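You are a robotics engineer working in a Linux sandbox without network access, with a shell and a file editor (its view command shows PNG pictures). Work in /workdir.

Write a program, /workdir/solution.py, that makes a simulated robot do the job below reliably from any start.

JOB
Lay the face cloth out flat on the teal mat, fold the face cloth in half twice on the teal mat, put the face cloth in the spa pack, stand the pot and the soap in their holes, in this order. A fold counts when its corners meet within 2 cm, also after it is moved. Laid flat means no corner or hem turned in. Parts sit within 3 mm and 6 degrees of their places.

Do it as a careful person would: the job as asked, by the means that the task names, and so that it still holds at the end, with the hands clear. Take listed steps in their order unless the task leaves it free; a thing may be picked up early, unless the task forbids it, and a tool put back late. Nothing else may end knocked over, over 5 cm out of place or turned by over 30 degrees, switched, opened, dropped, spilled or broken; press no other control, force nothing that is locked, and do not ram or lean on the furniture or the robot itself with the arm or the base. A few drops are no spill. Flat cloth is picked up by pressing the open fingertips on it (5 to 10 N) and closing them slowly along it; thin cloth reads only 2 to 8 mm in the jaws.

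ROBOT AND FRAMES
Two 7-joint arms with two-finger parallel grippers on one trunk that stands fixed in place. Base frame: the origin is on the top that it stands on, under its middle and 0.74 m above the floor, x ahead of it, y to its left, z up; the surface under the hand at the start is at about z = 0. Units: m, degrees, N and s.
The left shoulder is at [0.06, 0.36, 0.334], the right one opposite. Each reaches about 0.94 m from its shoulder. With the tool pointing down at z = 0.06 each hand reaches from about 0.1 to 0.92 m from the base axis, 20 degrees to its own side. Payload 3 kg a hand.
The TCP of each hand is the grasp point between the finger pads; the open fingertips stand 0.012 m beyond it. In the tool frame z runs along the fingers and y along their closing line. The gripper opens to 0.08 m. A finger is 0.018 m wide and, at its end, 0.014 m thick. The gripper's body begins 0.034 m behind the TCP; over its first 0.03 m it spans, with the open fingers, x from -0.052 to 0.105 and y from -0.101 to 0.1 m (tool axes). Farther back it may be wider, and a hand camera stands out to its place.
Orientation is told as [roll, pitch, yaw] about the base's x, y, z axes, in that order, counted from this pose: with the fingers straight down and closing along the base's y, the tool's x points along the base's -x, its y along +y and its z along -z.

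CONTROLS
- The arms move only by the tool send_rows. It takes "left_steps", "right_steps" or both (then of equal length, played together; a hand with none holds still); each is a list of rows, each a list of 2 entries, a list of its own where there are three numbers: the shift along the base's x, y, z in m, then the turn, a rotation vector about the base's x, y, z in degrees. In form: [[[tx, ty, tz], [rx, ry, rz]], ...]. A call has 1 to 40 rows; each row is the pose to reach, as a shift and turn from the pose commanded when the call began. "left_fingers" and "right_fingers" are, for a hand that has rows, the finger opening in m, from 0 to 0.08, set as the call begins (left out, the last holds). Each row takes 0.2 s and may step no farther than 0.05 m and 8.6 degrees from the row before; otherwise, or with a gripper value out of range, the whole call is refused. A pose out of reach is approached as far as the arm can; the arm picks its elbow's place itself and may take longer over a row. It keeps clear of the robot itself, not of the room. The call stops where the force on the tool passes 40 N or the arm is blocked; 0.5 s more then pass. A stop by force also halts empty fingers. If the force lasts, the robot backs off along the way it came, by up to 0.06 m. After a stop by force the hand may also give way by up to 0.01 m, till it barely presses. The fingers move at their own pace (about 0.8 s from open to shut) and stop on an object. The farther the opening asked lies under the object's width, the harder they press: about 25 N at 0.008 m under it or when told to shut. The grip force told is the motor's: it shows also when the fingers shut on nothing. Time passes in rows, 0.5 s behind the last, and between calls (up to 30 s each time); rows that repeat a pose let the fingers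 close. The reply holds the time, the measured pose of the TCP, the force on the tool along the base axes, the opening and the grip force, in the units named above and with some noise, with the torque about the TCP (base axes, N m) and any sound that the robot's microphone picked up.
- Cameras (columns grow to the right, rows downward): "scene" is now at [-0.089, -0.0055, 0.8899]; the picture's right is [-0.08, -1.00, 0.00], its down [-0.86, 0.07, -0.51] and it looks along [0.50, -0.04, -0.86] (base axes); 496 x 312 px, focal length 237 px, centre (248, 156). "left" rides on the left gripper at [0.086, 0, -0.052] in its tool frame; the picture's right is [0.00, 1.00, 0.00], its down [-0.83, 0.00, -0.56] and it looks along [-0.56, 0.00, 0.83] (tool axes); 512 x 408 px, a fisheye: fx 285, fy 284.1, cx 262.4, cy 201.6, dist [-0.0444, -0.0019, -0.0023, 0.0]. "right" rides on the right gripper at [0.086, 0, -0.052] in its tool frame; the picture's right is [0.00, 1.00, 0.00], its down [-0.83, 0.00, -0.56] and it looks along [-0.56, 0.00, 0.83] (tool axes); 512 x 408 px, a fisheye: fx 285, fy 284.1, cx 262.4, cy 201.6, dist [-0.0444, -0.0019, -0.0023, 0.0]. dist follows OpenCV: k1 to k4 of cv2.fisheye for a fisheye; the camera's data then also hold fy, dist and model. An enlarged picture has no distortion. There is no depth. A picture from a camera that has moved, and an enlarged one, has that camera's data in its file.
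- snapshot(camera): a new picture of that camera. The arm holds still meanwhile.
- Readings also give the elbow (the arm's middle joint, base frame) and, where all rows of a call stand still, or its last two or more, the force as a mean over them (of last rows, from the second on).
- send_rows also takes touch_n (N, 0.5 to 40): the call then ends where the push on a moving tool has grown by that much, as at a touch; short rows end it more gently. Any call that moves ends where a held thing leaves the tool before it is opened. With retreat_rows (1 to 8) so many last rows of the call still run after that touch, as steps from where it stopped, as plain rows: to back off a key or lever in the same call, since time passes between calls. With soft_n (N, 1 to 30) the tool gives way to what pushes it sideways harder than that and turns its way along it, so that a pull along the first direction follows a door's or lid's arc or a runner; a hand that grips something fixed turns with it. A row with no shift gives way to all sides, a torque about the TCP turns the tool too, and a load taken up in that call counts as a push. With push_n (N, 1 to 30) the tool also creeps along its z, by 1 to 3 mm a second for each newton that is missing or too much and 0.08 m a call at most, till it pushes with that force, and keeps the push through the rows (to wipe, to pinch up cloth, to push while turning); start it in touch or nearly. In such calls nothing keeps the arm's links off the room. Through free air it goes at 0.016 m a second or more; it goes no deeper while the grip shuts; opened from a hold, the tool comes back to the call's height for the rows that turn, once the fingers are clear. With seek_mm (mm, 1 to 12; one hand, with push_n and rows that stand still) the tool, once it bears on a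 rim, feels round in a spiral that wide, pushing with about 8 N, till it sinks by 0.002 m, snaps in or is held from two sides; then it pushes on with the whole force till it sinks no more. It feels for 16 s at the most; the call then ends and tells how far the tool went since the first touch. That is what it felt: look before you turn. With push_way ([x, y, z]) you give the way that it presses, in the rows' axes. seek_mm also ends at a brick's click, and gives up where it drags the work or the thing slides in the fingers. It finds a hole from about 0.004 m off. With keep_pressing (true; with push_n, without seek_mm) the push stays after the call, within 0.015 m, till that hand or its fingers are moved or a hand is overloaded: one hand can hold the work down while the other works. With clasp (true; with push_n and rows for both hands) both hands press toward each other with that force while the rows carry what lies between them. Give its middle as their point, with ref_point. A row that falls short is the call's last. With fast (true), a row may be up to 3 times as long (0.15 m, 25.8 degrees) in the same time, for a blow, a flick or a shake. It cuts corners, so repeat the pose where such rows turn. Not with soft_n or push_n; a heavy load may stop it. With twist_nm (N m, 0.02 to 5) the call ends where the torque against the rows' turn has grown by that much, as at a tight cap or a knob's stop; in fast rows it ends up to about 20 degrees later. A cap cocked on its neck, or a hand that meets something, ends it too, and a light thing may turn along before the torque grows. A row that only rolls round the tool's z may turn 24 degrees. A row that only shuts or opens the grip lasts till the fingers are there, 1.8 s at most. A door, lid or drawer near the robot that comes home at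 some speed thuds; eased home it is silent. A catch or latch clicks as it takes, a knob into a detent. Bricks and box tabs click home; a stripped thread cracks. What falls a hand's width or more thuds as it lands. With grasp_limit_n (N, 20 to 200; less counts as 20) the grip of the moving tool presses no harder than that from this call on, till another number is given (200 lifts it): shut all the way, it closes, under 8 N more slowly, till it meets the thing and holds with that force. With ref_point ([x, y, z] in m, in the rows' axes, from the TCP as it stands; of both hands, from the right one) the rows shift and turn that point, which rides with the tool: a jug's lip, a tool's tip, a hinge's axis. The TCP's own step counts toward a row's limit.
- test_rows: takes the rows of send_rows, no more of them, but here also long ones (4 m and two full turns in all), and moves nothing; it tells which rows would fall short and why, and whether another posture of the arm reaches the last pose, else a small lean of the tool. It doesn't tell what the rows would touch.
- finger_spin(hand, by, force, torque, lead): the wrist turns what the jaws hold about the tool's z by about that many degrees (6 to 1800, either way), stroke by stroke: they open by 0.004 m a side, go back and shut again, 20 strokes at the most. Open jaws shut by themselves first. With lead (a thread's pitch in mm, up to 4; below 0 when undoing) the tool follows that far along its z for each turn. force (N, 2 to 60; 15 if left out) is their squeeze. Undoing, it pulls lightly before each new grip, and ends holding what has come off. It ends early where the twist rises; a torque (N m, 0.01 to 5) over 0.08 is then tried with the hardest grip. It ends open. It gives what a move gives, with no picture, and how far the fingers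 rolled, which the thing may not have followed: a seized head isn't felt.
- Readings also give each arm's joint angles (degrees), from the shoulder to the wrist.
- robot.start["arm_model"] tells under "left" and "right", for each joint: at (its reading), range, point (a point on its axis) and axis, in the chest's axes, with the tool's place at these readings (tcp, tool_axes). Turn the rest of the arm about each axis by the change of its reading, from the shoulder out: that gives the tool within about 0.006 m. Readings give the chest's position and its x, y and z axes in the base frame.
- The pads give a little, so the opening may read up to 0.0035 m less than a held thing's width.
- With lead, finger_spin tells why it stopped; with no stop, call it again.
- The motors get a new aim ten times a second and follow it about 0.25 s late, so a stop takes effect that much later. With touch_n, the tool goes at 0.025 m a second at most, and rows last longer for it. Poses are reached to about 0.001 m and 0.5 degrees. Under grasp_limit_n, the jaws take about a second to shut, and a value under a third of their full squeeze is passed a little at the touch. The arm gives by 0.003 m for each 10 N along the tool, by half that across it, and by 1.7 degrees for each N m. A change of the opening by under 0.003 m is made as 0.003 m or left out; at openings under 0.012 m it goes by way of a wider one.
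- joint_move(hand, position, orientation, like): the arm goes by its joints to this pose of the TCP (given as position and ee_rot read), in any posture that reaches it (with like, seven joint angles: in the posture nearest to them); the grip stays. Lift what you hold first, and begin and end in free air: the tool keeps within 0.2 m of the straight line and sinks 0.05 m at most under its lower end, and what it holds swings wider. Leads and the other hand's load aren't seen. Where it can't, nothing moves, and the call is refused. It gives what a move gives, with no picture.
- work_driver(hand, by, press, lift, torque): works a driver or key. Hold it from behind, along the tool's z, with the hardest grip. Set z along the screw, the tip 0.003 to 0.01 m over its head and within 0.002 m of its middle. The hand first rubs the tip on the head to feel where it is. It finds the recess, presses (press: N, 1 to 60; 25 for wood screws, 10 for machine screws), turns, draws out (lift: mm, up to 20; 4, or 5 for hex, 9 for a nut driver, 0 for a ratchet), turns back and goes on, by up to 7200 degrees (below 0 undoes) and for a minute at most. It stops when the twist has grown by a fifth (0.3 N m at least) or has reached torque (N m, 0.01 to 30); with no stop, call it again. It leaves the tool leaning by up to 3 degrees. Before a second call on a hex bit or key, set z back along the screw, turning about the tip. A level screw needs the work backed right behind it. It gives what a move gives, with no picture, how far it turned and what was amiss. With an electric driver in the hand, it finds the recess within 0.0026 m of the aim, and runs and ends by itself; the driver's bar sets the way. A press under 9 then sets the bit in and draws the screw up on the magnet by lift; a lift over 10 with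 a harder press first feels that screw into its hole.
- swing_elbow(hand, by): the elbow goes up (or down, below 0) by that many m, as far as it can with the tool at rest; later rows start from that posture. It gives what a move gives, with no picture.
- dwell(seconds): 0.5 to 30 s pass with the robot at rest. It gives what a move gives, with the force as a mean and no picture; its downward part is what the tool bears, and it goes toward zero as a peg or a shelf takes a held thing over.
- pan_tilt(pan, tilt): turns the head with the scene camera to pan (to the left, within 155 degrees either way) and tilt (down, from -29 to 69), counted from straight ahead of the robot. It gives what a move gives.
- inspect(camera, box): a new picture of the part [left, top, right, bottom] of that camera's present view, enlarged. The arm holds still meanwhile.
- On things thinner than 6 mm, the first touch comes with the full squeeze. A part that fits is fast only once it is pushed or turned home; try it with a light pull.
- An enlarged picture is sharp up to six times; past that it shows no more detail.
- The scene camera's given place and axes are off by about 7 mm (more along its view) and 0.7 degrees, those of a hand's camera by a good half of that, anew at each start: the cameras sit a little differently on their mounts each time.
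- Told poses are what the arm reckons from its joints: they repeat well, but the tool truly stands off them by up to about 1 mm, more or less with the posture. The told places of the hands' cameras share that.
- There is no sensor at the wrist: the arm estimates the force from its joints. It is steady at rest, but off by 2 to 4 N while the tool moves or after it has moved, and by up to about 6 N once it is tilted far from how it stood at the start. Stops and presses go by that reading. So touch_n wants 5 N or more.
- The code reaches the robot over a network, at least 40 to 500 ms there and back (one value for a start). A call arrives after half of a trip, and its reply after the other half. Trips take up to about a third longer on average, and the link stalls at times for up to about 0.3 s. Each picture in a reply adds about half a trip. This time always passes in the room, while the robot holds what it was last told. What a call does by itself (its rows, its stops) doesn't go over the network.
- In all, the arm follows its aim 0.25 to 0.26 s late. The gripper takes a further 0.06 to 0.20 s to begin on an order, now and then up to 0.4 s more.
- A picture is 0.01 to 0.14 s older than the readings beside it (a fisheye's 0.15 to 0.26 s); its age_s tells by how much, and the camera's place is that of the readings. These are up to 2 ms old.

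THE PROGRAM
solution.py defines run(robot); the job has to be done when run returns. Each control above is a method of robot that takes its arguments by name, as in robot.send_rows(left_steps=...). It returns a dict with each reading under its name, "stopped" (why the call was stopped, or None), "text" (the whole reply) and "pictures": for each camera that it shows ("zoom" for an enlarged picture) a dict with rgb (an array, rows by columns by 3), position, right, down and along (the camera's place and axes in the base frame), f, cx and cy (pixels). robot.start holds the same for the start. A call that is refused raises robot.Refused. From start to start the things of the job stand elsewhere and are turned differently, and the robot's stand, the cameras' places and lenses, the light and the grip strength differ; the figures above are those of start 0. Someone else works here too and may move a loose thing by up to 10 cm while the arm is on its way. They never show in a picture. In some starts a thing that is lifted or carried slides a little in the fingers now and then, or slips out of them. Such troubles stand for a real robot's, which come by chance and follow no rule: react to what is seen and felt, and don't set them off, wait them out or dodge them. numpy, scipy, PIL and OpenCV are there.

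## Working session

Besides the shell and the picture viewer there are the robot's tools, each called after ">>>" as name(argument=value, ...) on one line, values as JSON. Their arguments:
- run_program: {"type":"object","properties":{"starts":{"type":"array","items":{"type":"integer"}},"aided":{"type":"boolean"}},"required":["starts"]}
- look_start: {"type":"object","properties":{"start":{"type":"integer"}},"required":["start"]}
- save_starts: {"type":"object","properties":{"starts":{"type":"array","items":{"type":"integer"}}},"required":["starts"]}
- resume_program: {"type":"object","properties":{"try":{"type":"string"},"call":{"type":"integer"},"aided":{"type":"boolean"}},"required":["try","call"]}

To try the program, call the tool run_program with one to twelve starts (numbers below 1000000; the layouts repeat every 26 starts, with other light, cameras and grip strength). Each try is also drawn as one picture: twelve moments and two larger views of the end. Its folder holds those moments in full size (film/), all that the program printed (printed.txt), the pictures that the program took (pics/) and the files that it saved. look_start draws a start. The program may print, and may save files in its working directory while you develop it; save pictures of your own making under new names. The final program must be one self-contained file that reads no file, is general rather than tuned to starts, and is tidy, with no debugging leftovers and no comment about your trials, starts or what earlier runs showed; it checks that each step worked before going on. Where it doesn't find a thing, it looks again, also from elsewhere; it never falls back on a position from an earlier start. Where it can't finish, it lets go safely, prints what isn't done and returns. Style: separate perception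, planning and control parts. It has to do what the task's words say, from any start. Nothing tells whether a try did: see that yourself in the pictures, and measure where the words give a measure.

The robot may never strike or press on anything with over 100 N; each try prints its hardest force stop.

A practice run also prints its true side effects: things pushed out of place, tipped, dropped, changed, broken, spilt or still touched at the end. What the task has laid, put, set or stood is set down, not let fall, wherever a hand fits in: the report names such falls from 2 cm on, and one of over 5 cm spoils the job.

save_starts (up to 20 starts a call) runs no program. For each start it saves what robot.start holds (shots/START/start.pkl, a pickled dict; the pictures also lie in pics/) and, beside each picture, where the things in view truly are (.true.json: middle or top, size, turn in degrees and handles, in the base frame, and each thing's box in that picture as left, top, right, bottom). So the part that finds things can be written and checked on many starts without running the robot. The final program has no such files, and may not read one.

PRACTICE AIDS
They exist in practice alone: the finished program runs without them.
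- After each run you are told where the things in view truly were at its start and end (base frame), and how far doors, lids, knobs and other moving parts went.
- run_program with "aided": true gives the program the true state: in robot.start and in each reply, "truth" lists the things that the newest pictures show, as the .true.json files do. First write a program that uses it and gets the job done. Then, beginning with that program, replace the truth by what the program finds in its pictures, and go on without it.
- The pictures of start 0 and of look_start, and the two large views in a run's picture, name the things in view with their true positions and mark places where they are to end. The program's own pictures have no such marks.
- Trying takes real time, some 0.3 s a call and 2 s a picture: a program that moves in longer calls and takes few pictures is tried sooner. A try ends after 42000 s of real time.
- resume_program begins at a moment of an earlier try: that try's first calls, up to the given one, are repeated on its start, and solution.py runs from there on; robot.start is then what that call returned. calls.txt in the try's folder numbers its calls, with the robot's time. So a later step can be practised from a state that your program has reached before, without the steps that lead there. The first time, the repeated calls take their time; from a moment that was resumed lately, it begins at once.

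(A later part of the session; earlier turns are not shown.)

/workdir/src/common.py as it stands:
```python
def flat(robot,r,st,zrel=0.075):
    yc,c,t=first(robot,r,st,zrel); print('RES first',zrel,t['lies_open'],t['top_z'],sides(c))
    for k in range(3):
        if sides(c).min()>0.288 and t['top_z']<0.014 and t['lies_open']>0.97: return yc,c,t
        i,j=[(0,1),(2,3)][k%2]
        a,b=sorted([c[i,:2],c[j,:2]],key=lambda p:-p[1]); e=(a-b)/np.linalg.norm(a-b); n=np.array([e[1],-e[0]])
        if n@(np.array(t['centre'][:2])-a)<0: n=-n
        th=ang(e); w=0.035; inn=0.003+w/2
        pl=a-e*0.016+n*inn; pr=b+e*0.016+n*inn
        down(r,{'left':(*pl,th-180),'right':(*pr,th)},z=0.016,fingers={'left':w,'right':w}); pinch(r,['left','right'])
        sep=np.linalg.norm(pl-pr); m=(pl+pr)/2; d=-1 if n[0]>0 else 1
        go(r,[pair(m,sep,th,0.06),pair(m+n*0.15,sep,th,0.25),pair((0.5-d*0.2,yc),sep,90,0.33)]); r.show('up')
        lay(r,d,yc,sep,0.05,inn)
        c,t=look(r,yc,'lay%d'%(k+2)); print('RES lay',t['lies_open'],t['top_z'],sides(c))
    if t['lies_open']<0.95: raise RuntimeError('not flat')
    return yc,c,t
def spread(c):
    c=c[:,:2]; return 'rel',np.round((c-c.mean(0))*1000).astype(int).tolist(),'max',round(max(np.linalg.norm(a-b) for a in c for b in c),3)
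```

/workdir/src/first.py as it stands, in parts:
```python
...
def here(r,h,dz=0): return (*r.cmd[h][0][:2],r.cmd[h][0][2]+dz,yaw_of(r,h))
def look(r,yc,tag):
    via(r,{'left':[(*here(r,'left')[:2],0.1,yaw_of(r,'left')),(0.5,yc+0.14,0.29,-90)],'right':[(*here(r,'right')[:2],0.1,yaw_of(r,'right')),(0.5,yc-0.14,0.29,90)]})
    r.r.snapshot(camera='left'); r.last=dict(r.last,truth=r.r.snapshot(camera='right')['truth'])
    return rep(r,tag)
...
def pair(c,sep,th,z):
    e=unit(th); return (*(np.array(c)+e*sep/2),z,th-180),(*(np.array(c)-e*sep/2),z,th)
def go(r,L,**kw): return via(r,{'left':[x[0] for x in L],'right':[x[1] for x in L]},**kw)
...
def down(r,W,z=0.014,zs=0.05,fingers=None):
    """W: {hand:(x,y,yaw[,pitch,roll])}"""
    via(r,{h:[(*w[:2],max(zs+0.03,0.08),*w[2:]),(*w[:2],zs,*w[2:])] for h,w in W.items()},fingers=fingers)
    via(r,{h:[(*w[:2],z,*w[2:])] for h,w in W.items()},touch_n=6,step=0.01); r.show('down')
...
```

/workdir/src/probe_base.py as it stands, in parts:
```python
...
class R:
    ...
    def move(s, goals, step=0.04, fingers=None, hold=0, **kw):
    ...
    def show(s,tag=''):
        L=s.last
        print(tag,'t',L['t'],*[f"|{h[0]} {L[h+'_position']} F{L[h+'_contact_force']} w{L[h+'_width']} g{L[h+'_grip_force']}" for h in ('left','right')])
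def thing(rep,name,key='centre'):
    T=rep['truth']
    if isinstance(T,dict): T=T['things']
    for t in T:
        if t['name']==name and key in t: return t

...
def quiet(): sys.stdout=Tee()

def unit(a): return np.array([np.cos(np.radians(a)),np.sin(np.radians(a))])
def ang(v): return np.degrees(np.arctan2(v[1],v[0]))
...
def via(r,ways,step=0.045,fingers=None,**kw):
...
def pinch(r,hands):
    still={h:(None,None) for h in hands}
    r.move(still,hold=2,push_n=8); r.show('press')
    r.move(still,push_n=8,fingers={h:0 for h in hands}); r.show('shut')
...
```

View /workdir/view/m.png

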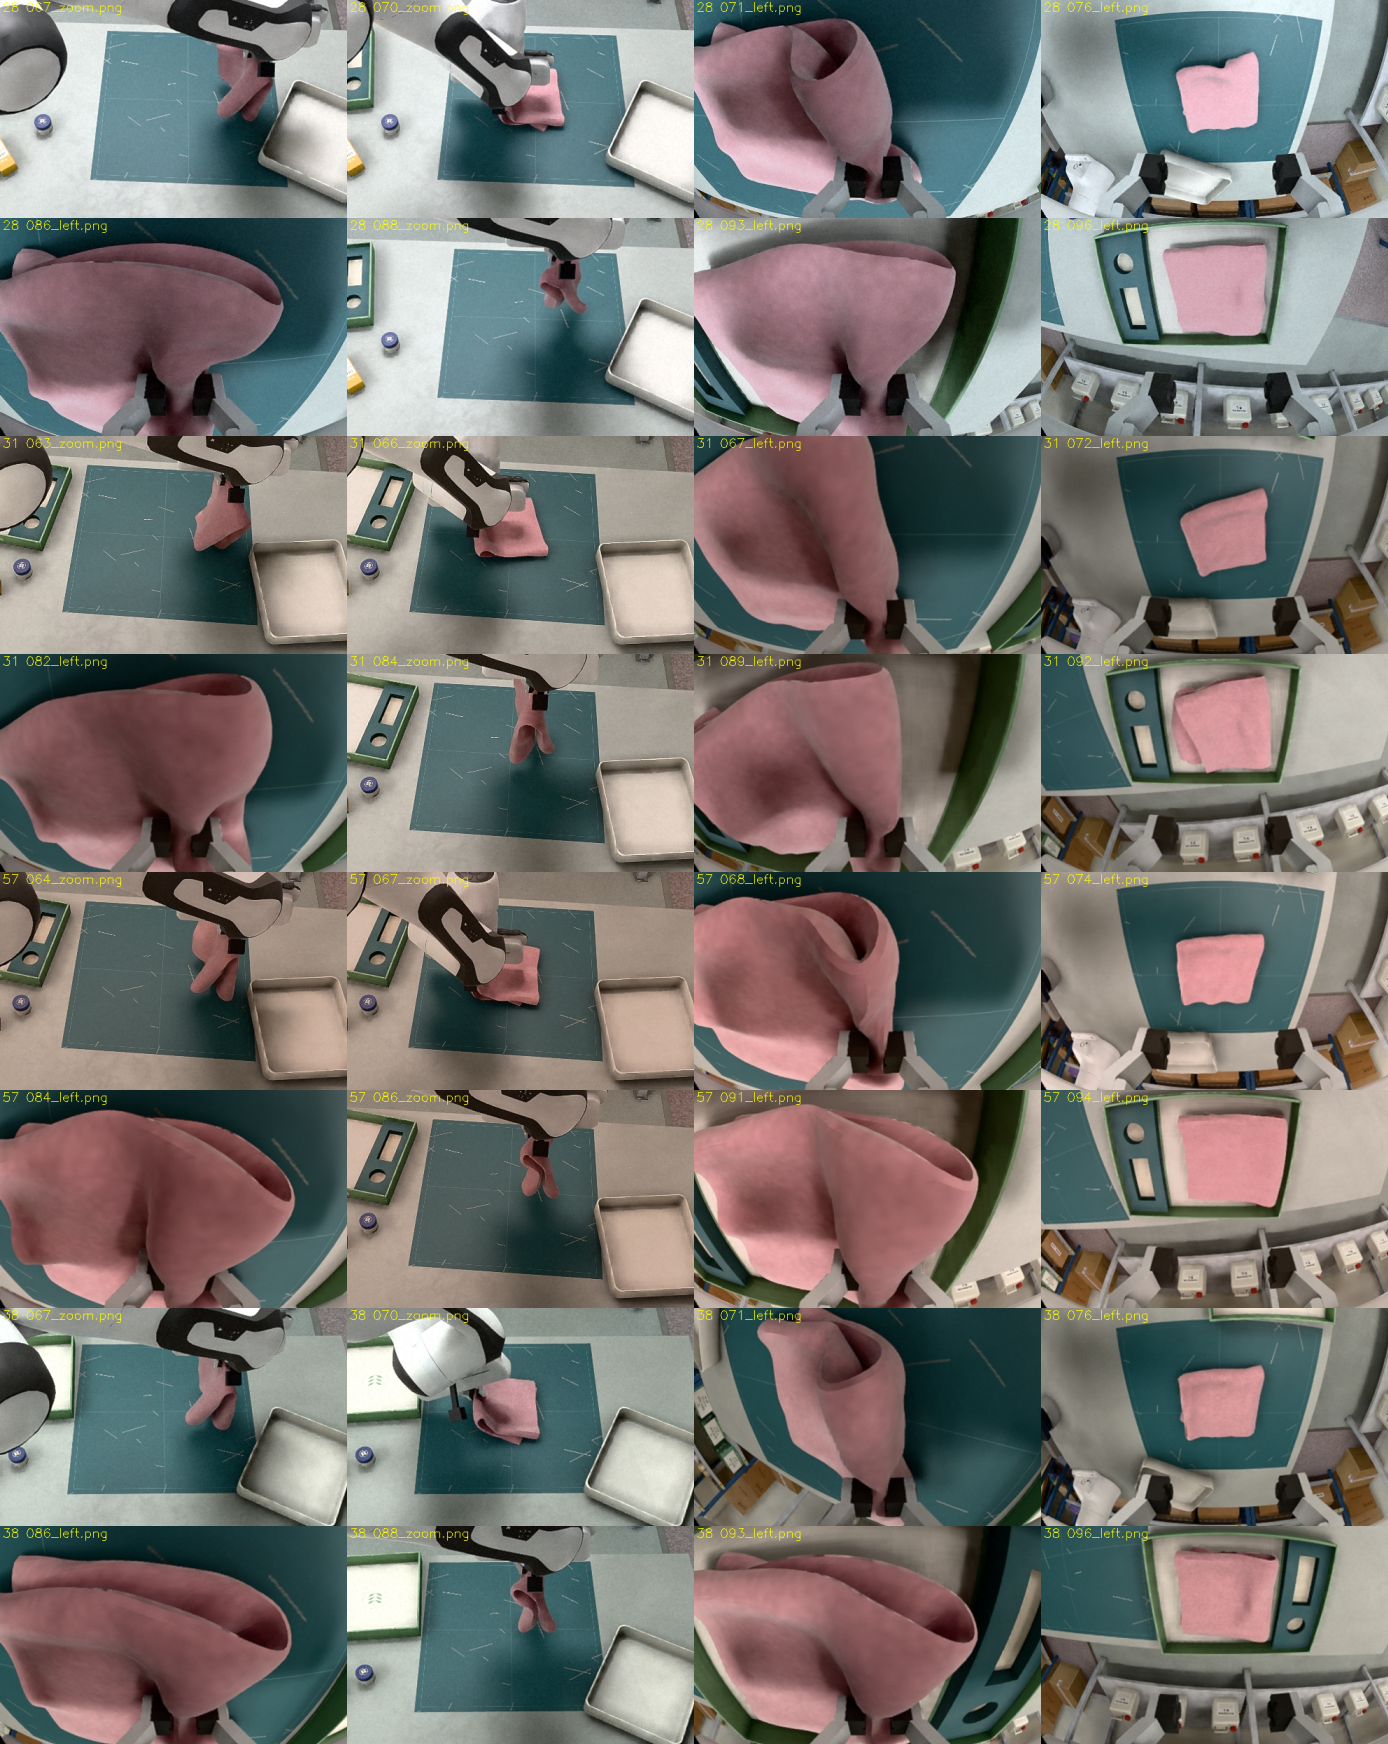

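```bash
cd /workdir; python3 - <<'E'
import re,numpy as np,ast
for s in (2,28,54,80,5,31,57,12,38,11,37):
    L=open(f'runs/015_start{s}/log.txt').read().split('\n')
    i=[k for k,l in enumerate(L) if l.startswith('RES fold1')][0]
    j=max(k for k,l in enumerate(L[:i]) if re.match(r'lay\d',l))
    out=[]
    for l in [L[j]]+L[i-3:]:
        m=re.search(r'(\[\[.*?\]\])',l)
        if m and 'cloth' in l:
            c=np.array(ast.literal_eval(m.group(1)))*1000; tag=l.split()[0]
            if tag.startswith('lay'):
                e=(c[0]-c[1]+c[3]-c[2])[:2]; n=(c[3]-c[0]+c[2]-c[1])[:2]; out.append('shear %.0f'%(e@n/np.linalg.norm(e)/2))
            else:
                d=c-c.mean(0); out.append(tag+' '+' '.join('%d,%d,%d'%(a[0],a[1],b[2]) for a,b in zip(d,c)))
    print(s,'\n   '.join(out[:1]+out[1:2]+out[3:-1]))
E
```

```text
2 shear -6
   hang -2,154,23 -7,-147,24 7,-153,25 1,146,25
   fold1 -4,153,7 -6,-147,3 6,-153,3 5,147,6
   hang -5,8,14 -2,-8,21 8,-20,25 0,20,27
   held -4,-6,3 -5,-8,8 9,-9,7 1,23,3
   fold2 -5,-5,3 -6,-7,8 10,-9,5 1,23,3
   hang -12,17,51 -1,-5,80 20,-30,95 -5,17,59
28 shear -3
   hang -9,152,23 1,-149,28 13,-150,28 -4,147,28
   fold1 -4,150,4 -5,-148,3 6,-149,6 4,146,4
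   hang -7,14,17 2,-9,24 9,-26,26 -4,21,31
   held -6,-13,3 -5,-15,8 13,-12,3 -2,40,5
   fold2 -5,-13,3 -5,-16,8 14,-11,3 -2,40,5
   hang -2,12,120 -6,-7,125 13,-13,141 -5,8,153
54 shear -9
   hang -6,153,22 0,-146,27 7,-152,24 0,146,26
   fold1 -8,153,5 -5,-147,3 6,-153,5 7,147,3
   hang -3,9,26 -14,2,29 12,-18,39 5,7,45
   held 0,-7,3 -14,-10,9 9,-12,5 6,29,6
   fold2 -1,-7,3 -15,-10,9 9,-13,5 7,30,5
   hang 0,0,115 -10,-5,118 16,-5,128 -7,10,123
80 shear -9
   hang -5,153,24 -5,-147,26 11,-152,25 -1,145,32
   fold1 -5,152,7 -8,-147,3 11,-152,3 2,147,4
   hang -4,18,25 -10,-10,24 18,-28,37 -4,20,37
   held -2,-5,3 -10,-13,7 13,-13,3 0,31,7
   fold2 -3,-4,3 -11,-12,7 13,-13,3 1,30,7
   hang 3,8,116 -4,-7,115 20,-6,124 -18,5,58
5 shear -7
   hang -3,153,25 -13,-149,26 16,-151,23 0,147,29
   fold1 -3,152,5 -7,-148,3 7,-150,6 2,147,5
   hang -6,17,14 -3,-1,20 18,-36,32 -7,20,26
   held -2,-3,3 -7,-13,6 15,-11,8 -5,27,3
   fold2 -2,-3,3 -7,-13,6 15,-10,7 -5,28,3
   hang -4,11,74 -8,-5,76 15,-22,87 -3,16,81
31 shear -13
   hang 0,153,25 -9,-147,24 4,-152,23 4,146,28
   fold1 -5,153,6 -5,-147,3 7,-153,8 2,146,8
   hang 0,13,28 -10,-1,29 10,-29,41 0,16,42
   held 1,-7,3 -12,-18,8 10,-12,7 1,37,5
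   fold2 1,-7,3 -12,-17,8 10,-11,7 1,37,5
   hang -9,10,32 -3,-2,100 13,-34,112 -1,25,49
57 shear -14
   hang 1,152,24 -9,-145,24 2,-153,22 5,146,30
   fold1 -5,152,7 -9,-146,3 11,-153,5 3,148,6
   hang -4,10,21 -5,-10,24 12,-22,29 -3,23,37
   held 0,-6,3 -9,-8,8 4,-14,9 6,28,6
   fold2 -1,-6,3 -10,-8,8 4,-14,8 6,28,6
   hang 4,6,94 -4,-3,102 8,-19,104 -8,16,104
12 shear -6
   hang -3,153,24 -4,-147,23 5,-152,21 2,146,28
   fold1 -8,152,6 0,-146,3 9,-152,8 -1,145,3
   hang 0,7,28 -6,-8,30 8,-14,39 -2,15,43
   held 0,-3,3 -5,-9,6 9,-7,9 -4,20,3
   fold2 0,-3,3 -5,-9,6 8,-8,9 -3,20,3
   hang 6,12,81 -6,-4,88 12,-19,103 -11,12,63
38 shear -3
   hang -3,152,26 -4,-148,23 8,-151,24 0,148,33
   fold1 -5,152,5 -4,-148,3 7,-150,3 1,147,5
   hang -7,15,16 -4,-8,21 18,-27,36 -7,19,29
   held -5,-5,3 -6,-12,7 14,-7,4 -3,26,3
   fold2 -4,-5,3 -5,-12,7 13,-7,4 -3,26,3
   hang -1,9,87 -6,-9,94 16,-13,107 -9,13,105
11 shear -4
   hang 2,152,24 -7,-148,25 -1,-152,23 6,148,28
   fold1 -5,152,5 -7,-148,3 9,-152,3 4,149,3
   hang -10,16,19 -7,-6,25 20,-30,36 -3,20,33
   held -5,-8,3 -8,-10,9 12,-8,3 2,26,6
   fold2 -5,-7,3 -8,-9,9 11,-8,3 2,26,6
   hang -1,5,118 -7,-6,121 9,-5,126 -1,6,134
37 shear -4
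   hang -5,152,25 -8,-147,25 14,-151,27 -1,147,30
   fold1 -5,152,7 -4,-146,3 6,-152,7 3,147,8
   hang 4,17,46 -4,0,45 7,-38,60 -6,19,47
   held 3,-5,3 -6,-15,9 13,-2,5 -10,22,3
   fold2 3,-4,3 -6,-14,9 12,-3,6 -10,23,3
   hang 2,0,128 -9,-6,131 13,-2,150 -7,9,155
```

```bash
cd /workdir; cat >> src/common.py <<'E'
import cv2
def project(p,X):
    d=np.asarray(X,float)-p['position']
    x,y,z=d@np.array(p['right']),d@np.array(p['down']),d@np.array(p['along'])
    r=np.hypot(x,y)+1e-12; t=np.arctan2(r,z); k=p['dist']
    td=t*(1+k[0]*t**2+k[1]*t**4+k[2]*t**6+k[3]*t**8)
    return np.stack([p['cx']+p['f']*td*x/r,p['cy']+p['fy']*td*y/r],-1)
def cloth_points(p,c,z,half=0.16):
    g=np.arange(-half,half,0.001); X=np.stack([c[0]+g[:,None]+0*g[None],c[1]+g[None]+0*g[:,None],np.full((len(g),len(g)),z)],-1)
    uv=project(p,X).astype(np.float32)-0.5
    im=cv2.remap(np.asarray(p['rgb'],np.uint8),uv[...,0],uv[...,1],cv2.INTER_LINEAR).astype(float)
    m=((im[...,0]-im[...,1])>0.14*im[...,0]+3).astype(np.uint8)
    m=cv2.morphologyEx(m,cv2.MORPH_OPEN,np.ones((5,5),np.uint8))
    n,lab,st,_=cv2.connectedComponentsWithStats(m)
    if n<2: return np.array([c+[a,b] for a in np.arange(-.08,.08,.01) for b in np.arange(-.08,.08,.01)])
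    return X[lab==1+np.argmax(st[1:,4])][:,:2]
def rel(c,n):
    q=np.array([n[1],-n[0]]); d=c[:,:2]-c[:,:2].mean(0)
    return 'along %s across %s max %d'%(np.round(d@n*1000).astype(int).tolist(),np.round(d@q*1000).astype(int).tolist(),1000*max(np.linalg.norm(a-b) for a in d for b in d))
def fresh(r,cam='scene'):
    t=thing(r.last,'face cloth')
    if t is None or 1: t=thing(r.r.snapshot(camera=cam),'face cloth') or thing(r.r.snapshot(camera='scene'),'face cloth')
    return np.array(t['own_corners']),t
def stepped(r,h,w,shift,push=8):
    r.move({h:(None,None)},hold=2,push_n=push); N=int(np.ceil((w-0.014)/0.009))
    for k in range(1,N+1):
        ww=w+(0.014-w)*k/N; p=r.cmd[h][0].copy(); p[:2]+=shift*(w-0.014)/2/N
        r.move({h:(p,None)},push_n=push,fingers={h:ww})
    r.move({h:(None,None)},push_n=push,fingers={h:0}); r.show('shut')
def fold1(robot,r,yc,c,w=0.04,zr=0.028,bias=0.005,xe=0.44):
    a=(c[0,:2]+c[3,:2])/2; b=(c[1,:2]+c[2,:2])/2; e=(a-b)/np.linalg.norm(a-b); th=ang(e); n=np.array([e[1],-e[0]])
    pl=a-e*0.018+n*(bias-0.001); pr=b+e*0.018+n*(bias+0.001); sep=np.linalg.norm(pl-pr); m=(pl+pr)/2
    down(r,{'left':(*pl,th-180),'right':(*pr,th)},z=0.016,fingers={'left':w,'right':w}); pinch(r,['left','right'])
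    go(r,[pair(m,sep,th,0.10),pair(m,sep,th,0.17),pair((xe+0.19,yc),sep,90,0.175)],step=0.03)
    go(r,[pair((xe+0.16,yc),sep,90,0.15),pair((xe+0.03,yc),sep,90,zr+0.015),pair((xe,yc),sep,90,zr)],step=0.025)
    go(r,[pair((xe,yc),sep,90,zr)],fingers={'left':0.05,'right':0.05})
    c,t=look(r,yc,'fold1'); print('RES fold1',t['lies_open'],t['top_z'],np.round((c[0]-c[3])*1000),np.round((c[1]-c[2])*1000))
    return c,t
E
cat > src/p8.py <<'E'
STARTS=[2,28,80,106,5,31,57,109,12,38,11,37]
F2=[(0,0.04,0),(0,0.04,1),(0,0.04,-1),(0.03,0.04,0),(0.03,0.05,1),(0.03,0.05,-1),(0.055,0.04,0),(0.055,0.05,0),(-0.03,0.04,0),(0,0.032,0),(0.015,0.045,0),(0.045,0.045,1)]
TR=[('spine',-0.004,0.05,12,0),('spine',-0.004,0.065,12,0),('spine',-0.004,0.05,12,1),('spine',-0.004,0.065,12,1),('spine',-0.004,0.04,15,0),('spine',0.02,0.08,0,0),
    ('crease',-0.004,0.05,12,0),('crease',-0.004,0.065,12,1),('corner',-0.004,0.06,12,0),('bow',0.0,0.075,0,0),('open',0.015,0.07,0,0),('spine',-0.004,0.08,10,0)]
def run(robot):
    quiet()
    import time,os; T0=time.time(); st=int(os.getcwd().split('start')[-1]); k=STARTS.index(st)
    r=R(robot)
    yc,c,t=flat(robot,r,st,0.065)
    c,t=fold1(robot,r,yc,c,xe=0.45)
    off,w,sh=F2[k]
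    cen=np.array(t['centre'][:2]); L_=(c[0,:2]+c[3,:2])/2; R_=(c[1,:2]+c[2,:2])/2
    n=(L_-R_)/np.linalg.norm(L_-R_); q=np.array([n[1],-n[0]]); mid=(L_+R_)/2
    p=mid+q*((cen-mid)@q+off); yaw=ang(n)-90
    via(r,{'right':[(0.5,-0.45,0.29,20)]})
    down(r,{'left':(*p,yaw)},z=0.016,fingers={'left':w})
    if sh: stepped(r,'left',w,n*sh)
    else: pinch(r,['left'])
    x=0.51+off; Y=np.array([0,1.0])
    via(r,{'left':[(*p,0.10,yaw),(*p,0.18,yaw)]},step=0.03); c,t=fresh(r,'left'); print('RES hang',F2[k],np.round(c[:,2]*1000),rel(c,Y))
    for d,roll in[(-1,0),(-1,40),(1,40),(1,0)]:
        ye=yc+0.02+d*0.07; zr=0.03+roll*0.0008
        via(r,{'left':[(*r.cmd['left'][0][:2],0.10,0,0,0),(x,ye-d*0.19,0.18,0)]},step=0.035)
        E=(x,ye,zr,0,0,-d*roll)
        via(r,{'left':[(x,ye-d*0.16,0.15,0),(x,ye-d*0.03,zr+0.012,0,0,-d*roll),E]},step=0.025)
        c,t=fresh(r,'left'); print('RES  lay',d,roll,rel(c,Y))
    via(r,{'left':[E]},fingers={'left':0.06})
    kind,over,w,roll,stp=TR[k]
    for rep_ in range(4):
        cen=np.array(t['centre'][:2])
        via(r,{'left':[here(r,'left',0.06),(cen[0]+0.075,cen[1],0.25,0,25)]})
        o=robot.snapshot(camera='left'); t=thing(o,'face cloth'); c=np.array(t['own_corners']); cen=np.array(t['centre'][:2])
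        print('RES packet',TR[k] if rep_==0 else '',t['lies_open'],t['top_z'],rel(c,Y))
        if rep_==3: break
        P=cloth_points(o['pictures']['left'],cen,0.02)
        n={'spine':Y,'crease':np.array([-1.0,0]),'corner':unit(135),'bow':unit(135),'open':-Y}[kind]; q=np.array([n[1],-n[0]])
        band=P[np.abs((P-cen)@q)<(0.02 if kind not in('corner','bow') else 0.04)]; tip=band[np.argmax(band@n)]
        if kind not in('corner','bow'): tip=cen+n*((tip-cen)@n)
        print('tip',tip,(tip-cen)@n)
        p=tip-n*(over+w/2); yaw=ang(n)-90; s=1
        if kind=='bow': p=tip-n*0.03; yaw=-45
        yaw=(yaw+180)%360-180
        if yaw>50 or yaw<-150: yaw=(yaw+360)%360-180; s=-1
        down(r,{'left':(*p,yaw,0,-s*roll)},z=0.012,zs=0.06,fingers={'left':w})
        if rep_==0: robot.snapshot(camera='left')
        if stp: stepped(r,'left',w,-n)
        else: pinch(r,['left'])
        robot.snapshot(camera='left'); p=r.cmd['left'][0][:2].copy(); Lh=0.17 if kind not in('corner','bow') else 0.22
        via(r,{'left':[(*p,0.06,yaw,0,-s*roll),(*(p-n*0.08),0.15,yaw),(*(p-n*0.10),Lh+0.03,yaw)]},step=0.03); c,t=fresh(r,'left'); print('hang',np.round(c[:,2]*1000))
        e=np.array([0.51,yc+0.02])+n*(Lh/2-0.04); E=(*e,0.05,yaw,0,-s*roll)
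        via(r,{'left':[(*(e-n*(Lh-0.02)),Lh,yaw),(*(e-n*(Lh-0.045)),Lh-0.025,yaw),(*(e-n*0.02),0.06,*E[3:]),E]},step=0.025); c,t=fresh(r,'left')
        via(r,{'left':[E]},fingers={'left':0.05})
    print('real',time.time()-T0)
E
cat src/probe_base.py src/first.py src/common.py src/p8.py > solution.py; for s in 2 109 38 11; do python3 tools/dry.py $s 2>&1 | tail -3; done
```

```text
dry ok 93 179
dry ok 109 203
dry ok 93 188
dry ok 93 179
```

>>> run_program(starts=[2,28,80,106,5,31,57,109,12,38,11,37], aided=true)

```text
start 2: the program ran to its end; ended at 174 s after 102 calls; force stops 0; side effects: none; picture: runs/016_start2/film.png
truly, at the start (base frame, m): face cloth middle [0.415, -0.277, 0.018], its own corners [[0.288, -0.312, 0.016], [0.457, -0.397, 0.007], [0.533, -0.265, 0.007], [0.367, -0.152, 0.011]], 40% lying open; teal mat top [0.5, -0.06, 0.0], turned 90.0 degrees; spa pack top [0.545, 0.489, 0.004], turned -81.0 degrees; spa pack middle [0.551, 0.451, 0.018], turned -81.0 degrees; night cream pot middle [0.418, 0.243, 0.016], turned 101.0 degrees; boxed soap middle [0.347, 0.32, 0.014], turned -52.0 degrees; face cloth tray middle [0.416, -0.276, 0.02], turned 64.0 degrees
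truly, at the end (base frame, m): face cloth middle [0.501, -0.042, 0.017], its own corners [[0.469, -0.042, 0.003], [0.432, -0.113, 0.003], [0.614, -0.065, 0.003], [0.553, -0.082, 0.002]], 32% lying open; teal mat top [0.5, -0.06, 0.0], turned 90.0 degrees; spa pack top [0.545, 0.489, 0.004], turned -81.0 degrees; spa pack middle [0.551, 0.451, 0.018], turned -81.0 degrees; night cream pot middle [0.418, 0.243, 0.016], turned 101.0 degrees; boxed soap middle [0.347, 0.32, 0.014], turned -52.0 degrees; face cloth tray middle [0.407, -0.324, 0.02], turned 63.0 degrees

start 28: the program ran to its end; ended at 175 s after 105 calls; force stops 0; side effects: spa tray was pushed out of place; picture: runs/016_start28/film.png
truly, at the start (base frame, m): face cloth middle [0.415, -0.277, 0.018], its own corners [[0.288, -0.312, 0.016], [0.457, -0.396, 0.007], [0.533, -0.265, 0.007], [0.367, -0.152, 0.011]], 40% lying open; teal mat top [0.5, -0.06, 0.0], turned 90.0 degrees; spa pack top [0.544, 0.489, 0.004], turned -81.0 degrees; spa pack middle [0.551, 0.452, 0.018], turned -81.0 degrees; night cream pot middle [0.418, 0.243, 0.016], turned 101.0 degrees; boxed soap middle [0.347, 0.32, 0.014], turned -52.0 degrees; face cloth tray middle [0.416, -0.276, 0.02], turned 64.0 degrees
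truly, at the end (base frame, m): face cloth middle [0.512, -0.016, 0.012], its own corners [[0.456, -0.094, 0.004], [0.466, -0.114, 0.003], [0.597, -0.066, 0.006], [0.596, -0.03, 0.003]], 35% lying open; teal mat top [0.5, -0.06, 0.0], turned 90.0 degrees; spa pack top [0.544, 0.489, 0.004], turned -81.0 degrees; spa pack middle [0.551, 0.452, 0.018], turned -81.0 degrees; night cream pot middle [0.418, 0.243, 0.016], turned 101.0 degrees; boxed soap middle [0.347, 0.32, 0.014], turned -52.0 degrees; face cloth tray middle [0.408, -0.327, 0.02], turned 63.0 degrees

start 80: the program ran to its end; ended at 194 s after 120 calls; force stops 0; side effects: none; picture: runs/016_start80/film.png
truly, at the start (base frame, m): face cloth middle [0.415, -0.277, 0.018], its own corners [[0.288, -0.312, 0.016], [0.457, -0.396, 0.007], [0.533, -0.265, 0.007], [0.367, -0.152, 0.011]], 40% lying open; teal mat top [0.5, -0.06, 0.0], turned 90.0 degrees; spa pack top [0.544, 0.489, 0.004], turned -81.0 degrees; spa pack middle [0.551, 0.452, 0.018], turned -81.0 degrees; night cream pot middle [0.418, 0.243, 0.016], turned 101.0 degrees; boxed soap middle [0.347, 0.32, 0.014], turned -52.0 degrees; face cloth tray middle [0.416, -0.276, 0.02], turned 64.0 degrees
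truly, at the end (base frame, m): face cloth middle [0.508, -0.016, 0.015], its own corners [[0.578, -0.095, 0.003], [0.566, -0.099, 0.008], [0.582, -0.101, 0.006], [0.572, -0.054, 0.003]], 28% lying open; teal mat top [0.5, -0.06, 0.0], turned 90.0 degrees; spa pack top [0.544, 0.489, 0.004], turned -81.0 degrees; spa pack middle [0.551, 0.452, 0.018], turned -81.0 degrees; night cream pot middle [0.418, 0.243, 0.016], turned 101.0 degrees; boxed soap middle [0.347, 0.32, 0.014], turned -52.0 degrees; face cloth tray middle [0.406, -0.324, 0.02], turned 63.0 degrees

start 106: the program ran to its end; ended at 187 s after 120 calls; force stops 0; side effects: spa tray was pushed out of place; picture: runs/016_start106/film.png
truly, at the start (base frame, m): face cloth middle [0.415, -0.277, 0.018], its own corners [[0.288, -0.312, 0.016], [0.457, -0.396, 0.007], [0.533, -0.265, 0.007], [0.367, -0.152, 0.011]], 40% lying open; teal mat top [0.5, -0.06, 0.0], turned 90.0 degrees; spa pack top [0.544, 0.489, 0.004], turned -81.0 degrees; spa pack middle [0.551, 0.452, 0.018], turned -81.0 degrees; night cream pot middle [0.418, 0.243, 0.016], turned 101.0 degrees; boxed soap middle [0.347, 0.32, 0.014], turned -52.0 degrees; face cloth tray middle [0.416, -0.276, 0.02], turned 64.0 degrees
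truly, at the end (base frame, m): face cloth middle [0.513, -0.027, 0.02], its own corners [[0.576, 0.047, 0.004], [0.502, -0.148, 0.005], [0.575, -0.069, 0.003], [0.534, -0.066, 0.008]], 28% lying open; teal mat top [0.5, -0.06, 0.0], turned 90.0 degrees; spa pack top [0.544, 0.489, 0.004], turned -81.0 degrees; spa pack middle [0.551, 0.452, 0.018], turned -81.0 degrees; night cream pot middle [0.418, 0.243, 0.016], turned 101.0 degrees; boxed soap middle [0.347, 0.32, 0.014], turned -52.0 degrees; face cloth tray middle [0.408, -0.327, 0.02], turned 63.0 degrees

start 5: the program ran to its end; ended at 174 s after 104 calls; force stops 0; side effects: none; picture: runs/016_start5/film.png
truly, at the start (base frame, m): face cloth middle [0.379, -0.3, 0.018], its own corners [[0.293, -0.4, 0.016], [0.481, -0.376, 0.007], [0.471, -0.225, 0.007], [0.27, -0.223, 0.011]], 39% lying open; teal mat top [0.5, -0.01, 0.0], turned 90.0 degrees; spa pack top [0.577, 0.413, 0.004], turned -99.0 degrees; spa pack middle [0.571, 0.375, 0.018], turned -99.0 degrees; night cream pot middle [0.387, 0.277, 0.016], turned 86.0 degrees; boxed soap middle [0.338, 0.359, 0.014], turned -166.0 degrees; face cloth tray middle [0.38, -0.299, 0.02], turned 97.0 degrees
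truly, at the end (base frame, m): face cloth middle [0.509, 0.02, 0.014], its own corners [[0.546, -0.076, 0.003], [0.529, -0.08, 0.004], [0.567, -0.073, 0.003], [0.548, -0.045, 0.003]], 30% lying open; teal mat top [0.5, -0.01, 0.0], turned 90.0 degrees; spa pack top [0.577, 0.413, 0.004], turned -99.0 degrees; spa pack middle [0.571, 0.375, 0.018], turned -99.0 degrees; night cream pot middle [0.387, 0.277, 0.016], turned 86.0 degrees; boxed soap middle [0.338, 0.359, 0.014], turned -166.0 degrees; face cloth tray middle [0.38, -0.299, 0.02], turned 97.0 degrees

start 31: the program ran to its end; ended at 177 s after 104 calls; force stops 0; side effects: none; picture: runs/016_start31/film.png
truly, at the start (base frame, m): face cloth middle [0.379, -0.3, 0.018], its own corners [[0.293, -0.4, 0.016], [0.481, -0.376, 0.007], [0.471, -0.225, 0.007], [0.27, -0.223, 0.011]], 39% lying open; teal mat top [0.5, -0.01, 0.0], turned 90.0 degrees; spa pack top [0.577, 0.412, 0.004], turned -99.0 degrees; spa pack middle [0.571, 0.375, 0.018], turned -99.0 degrees; night cream pot middle [0.387, 0.277, 0.016], turned 86.0 degrees; boxed soap middle [0.338, 0.359, 0.014], turned -166.0 degrees; face cloth tray middle [0.38, -0.299, 0.02], turned 97.0 degrees
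truly, at the end (base frame, m): face cloth middle [0.51, 0.075, 0.018], its own corners [[0.599, 0.02, 0.003], [0.593, 0.027, 0.01], [0.614, 0.066, 0.003], [0.567, 0.043, 0.003]], 25% lying open; teal mat top [0.5, -0.01, 0.0], turned 90.0 degrees; spa pack top [0.577, 0.412, 0.004], turned -99.0 degrees; spa pack middle [0.571, 0.375, 0.018], turned -99.0 degrees; night cream pot middle [0.387, 0.277, 0.016], turned 86.0 degrees; boxed soap middle [0.338, 0.359, 0.014], turned -166.0 degrees; face cloth tray middle [0.38, -0.299, 0.02], turned 97.0 degrees

start 57: the program ran to its end; ended at 190 s after 99 calls; force stops 0; side effects: none; picture: runs/016_start57/film.png
truly, at the start (base frame, m): face cloth middle [0.379, -0.3, 0.018], its own corners [[0.293, -0.4, 0.016], [0.481, -0.376, 0.007], [0.471, -0.225, 0.007], [0.27, -0.223, 0.011]], 39% lying open; teal mat top [0.5, -0.01, 0.0], turned 90.0 degrees; spa pack top [0.577, 0.413, 0.004], turned -99.0 degrees; spa pack middle [0.571, 0.375, 0.018], turned -99.0 degrees; night cream pot middle [0.387, 0.277, 0.016], turned 86.0 degrees; boxed soap middle [0.338, 0.359, 0.014], turned -166.0 degrees; face cloth tray middle [0.38, -0.299, 0.02], turned 97.0 degrees
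truly, at the end (base frame, m): face cloth middle [0.523, 0.027, 0.018], its own corners [[0.487, 0.083, 0.005], [0.571, -0.055, 0.003], [0.537, 0.056, 0.003], [0.569, 0.032, 0.008]], 29% lying open; teal mat top [0.5, -0.01, 0.0], turned 90.0 degrees; spa pack top [0.577, 0.413, 0.004], turned -99.0 degrees; spa pack middle [0.571, 0.375, 0.018], turned -99.0 degrees; night cream pot middle [0.387, 0.277, 0.016], turned 86.0 degrees; boxed soap middle [0.338, 0.359, 0.014], turned -166.0 degrees; face cloth tray middle [0.38, -0.299, 0.02], turned 97.0 degrees

start 109: the program crashed; ended at 22 s after 11 calls; force stops 0; side effects: spa cloth is still touched; picture: runs/016_start109/film.png
truly, at the start (base frame, m): face cloth middle [0.379, -0.3, 0.018], its own corners [[0.293, -0.4, 0.016], [0.481, -0.376, 0.007], [0.471, -0.225, 0.007], [0.27, -0.223, 0.011]], 39% lying open; teal mat top [0.5, -0.01, 0.0], turned 90.0 degrees; spa pack top [0.577, 0.412, 0.004], turned -99.0 degrees; spa pack middle [0.571, 0.375, 0.018], turned -99.0 degrees; night cream pot middle [0.387, 0.277, 0.016], turned 86.0 degrees; boxed soap middle [0.338, 0.359, 0.014], turned -166.0 degrees; face cloth tray middle [0.38, -0.299, 0.02], turned 97.0 degrees
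truly, at the end (base frame, m): face cloth middle [0.38, -0.3, 0.023], its own corners [[0.293, -0.4, 0.016], [0.481, -0.376, 0.007], [0.473, -0.245, 0.065], [0.27, -0.223, 0.01]], 39% lying open; teal mat top [0.5, -0.01, 0.0], turned 90.0 degrees; spa pack top [0.577, 0.412, 0.004], turned -99.0 degrees; spa pack middle [0.571, 0.375, 0.018], turned -99.0 degrees; night cream pot middle [0.387, 0.277, 0.016], turned 86.0 degrees; boxed soap middle [0.338, 0.359, 0.014], turned -166.0 degrees; face cloth tray middle [0.38, -0.299, 0.02], turned 97.0 degrees
Traceback (most recent call last):
  File "solution.py", line 244, in run
    yc,c,t=flat(robot,r,st,0.065)
           ~~~~^^^^^^^^^^^^^^^^^^
  File "solution.py", line 181, in flat
    yc,c,t=first(robot,r,st,zrel); print('RES first',zrel,t['lies_open'],t['top_z'],sides(c))
           ~~~~~^^^^^^^^^^^^^^^^^
  File "solution.py", line 171, in first
    if min(r.last['left_width'],r.last['right_width'])<0.001: raise RuntimeError('FAIL grasp')
                                                              ^^^^^^^^^^^^^^^^^^^^^^^^^^^^^^^^
RuntimeError: FAIL grasp

start 12: the program ran to its end; ended at 201 s after 102 calls; force stops 0; side effects: none; picture: runs/016_start12/film.png
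truly, at the start (base frame, m): face cloth middle [0.36, -0.246, 0.018], its own corners [[0.232, -0.279, 0.016], [0.4, -0.366, 0.007], [0.478, -0.236, 0.007], [0.314, -0.12, 0.011]], 40% lying open; teal mat top [0.5, -0.01, 0.0], turned 90.0 degrees; spa pack top [0.584, 0.301, 0.004], turned 94.0 degrees; spa pack middle [0.581, 0.339, 0.018], turned 94.0 degrees; night cream pot middle [0.381, 0.289, 0.016], turned 117.0 degrees; boxed soap middle [0.33, 0.363, 0.014], turned 68.0 degrees; face cloth tray middle [0.361, -0.245, 0.02], turned 63.0 degrees
truly, at the end (base frame, m): face cloth middle [0.479, 0.054, 0.011], its own corners [[0.395, -0.04, 0.005], [0.409, -0.046, 0.01], [0.601, -0.014, 0.003], [0.515, -0.042, 0.012]], 41% lying open; teal mat top [0.5, -0.01, 0.0], turned 90.0 degrees; spa pack top [0.586, 0.311, 0.004], turned 93.0 degrees; spa pack middle [0.584, 0.349, 0.018], turned 93.0 degrees; night cream pot middle [0.381, 0.289, 0.016], turned 117.0 degrees; boxed soap middle [0.33, 0.363, 0.014], turned 68.0 degrees; face cloth tray middle [0.354, -0.283, 0.02], turned 62.0 degrees

start 38: the program ran to its end; ended at 179 s after 102 calls; force stops 0; side effects: none; picture: runs/016_start38/film.png
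truly, at the start (base frame, m): face cloth middle [0.36, -0.246, 0.018], its own corners [[0.232, -0.279, 0.016], [0.4, -0.366, 0.007], [0.478, -0.236, 0.007], [0.314, -0.12, 0.011]], 40% lying open; teal mat top [0.5, -0.01, 0.0], turned 90.0 degrees; spa pack top [0.584, 0.301, 0.004], turned 94.0 degrees; spa pack middle [0.581, 0.339, 0.018], turned 94.0 degrees; night cream pot middle [0.381, 0.289, 0.016], turned 117.0 degrees; boxed soap middle [0.33, 0.363, 0.014], turned 68.0 degrees; face cloth tray middle [0.361, -0.245, 0.02], turned 63.0 degrees
truly, at the end (base frame, m): face cloth middle [0.509, 0.02, 0.021], its own corners [[0.555, -0.051, 0.003], [0.5, -0.055, 0.006], [0.552, 0.057, 0.006], [0.52, 0.034, 0.003]], 28% lying open; teal mat top [0.5, -0.01, 0.0], turned 90.0 degrees; spa pack top [0.587, 0.318, 0.004], turned 93.0 degrees; spa pack middle [0.585, 0.355, 0.018], turned 93.0 degrees; night cream pot middle [0.381, 0.289, 0.016], turned 117.0 degrees; boxed soap middle [0.33, 0.363, 0.014], turned 68.0 degrees; face cloth tray middle [0.353, -0.28, 0.02], turned 63.0 degrees

start 11: the program ran to its end; ended at 187 s after 102 calls; force stops 0; side effects: none; picture: runs/016_start11/film.png
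truly, at the start (base frame, m): face cloth middle [0.45, -0.257, 0.018], its own corners [[0.361, -0.354, 0.016], [0.55, -0.336, 0.007], [0.543, -0.184, 0.007], [0.343, -0.176, 0.011]], 40% lying open; teal mat top [0.5, -0.01, 0.0], turned 90.0 degrees; spa pack top [0.575, 0.421, 0.004], turned -86.0 degrees; spa pack middle [0.578, 0.383, 0.018], turned -86.0 degrees; night cream pot middle [0.41, 0.286, 0.016], turned 100.0 degrees; boxed soap middle [0.384, 0.374, 0.014], turned 131.0 degrees; face cloth tray middle [0.451, -0.255, 0.02], turned 96.0 degrees
truly, at the end (base frame, m): face cloth middle [0.509, -0.005, 0.013], its own corners [[0.584, -0.075, 0.003], [0.584, -0.075, 0.009], [0.607, -0.056, 0.003], [0.585, -0.032, 0.003]], 30% lying open; teal mat top [0.5, -0.01, 0.0], turned 90.0 degrees; spa pack top [0.575, 0.421, 0.004], turned -86.0 degrees; spa pack middle [0.578, 0.383, 0.018], turned -86.0 degrees; night cream pot middle [0.41, 0.286, 0.016], turned 100.0 degrees; boxed soap middle [0.384, 0.374, 0.014], turned 131.0 degrees; face cloth tray middle [0.453, -0.266, 0.02], turned 96.0 degrees

start 37: the program crashed; ended at 33 s after 14 calls; force stops 0; side effects: none; picture: runs/016_start37/film.png
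truly, at the start (base frame, m): face cloth middle [0.45, -0.256, 0.018], its own corners [[0.361, -0.354, 0.016], [0.55, -0.335, 0.007], [0.544, -0.184, 0.007], [0.343, -0.176, 0.011]], 40% lying open; teal mat top [0.5, -0.01, 0.0], turned 90.0 degrees; spa pack top [0.575, 0.421, 0.004], turned -86.0 degrees; spa pack middle [0.578, 0.383, 0.018], turned -86.0 degrees; night cream pot middle [0.41, 0.286, 0.016], turned 100.0 degrees; boxed soap middle [0.384, 0.374, 0.014], turned 131.0 degrees; face cloth tray middle [0.451, -0.255, 0.02], turned 96.0 degrees
truly, at the end (base frame, m): face cloth middle [0.453, -0.268, 0.018], its own corners [[0.364, -0.366, 0.015], [0.555, -0.346, 0.007], [0.545, -0.195, 0.007], [0.345, -0.189, 0.009]], 40% lying open; teal mat top [0.5, -0.01, 0.0], turned 90.0 degrees; spa pack middle [0.578, 0.383, 0.018], turned -86.0 degrees; face cloth tray middle [0.453, -0.267, 0.02], turned 96.0 degrees
Traceback (most recent call last):
  File "solution.py", line 244, in run
    yc,c,t=flat(robot,r,st,0.065)
           ~~~~^^^^^^^^^^^^^^^^^^
  File "solution.py", line 181, in flat
    yc,c,t=first(robot,r,st,zrel); print('RES first',zrel,t['lies_open'],t['top_z'],sides(c))
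           ~~~~~^^^^^^^^^^^^^^^^^
  File "solution.py", line 171, in first
    if min(r.last['left_width'],r.last['right_width'])<0.001: raise RuntimeError('FAIL grasp')
                                                              ^^^^^^^^^^^^^^^^^^^^^^^^^^^^^^^^
RuntimeError: FAIL grasp
```

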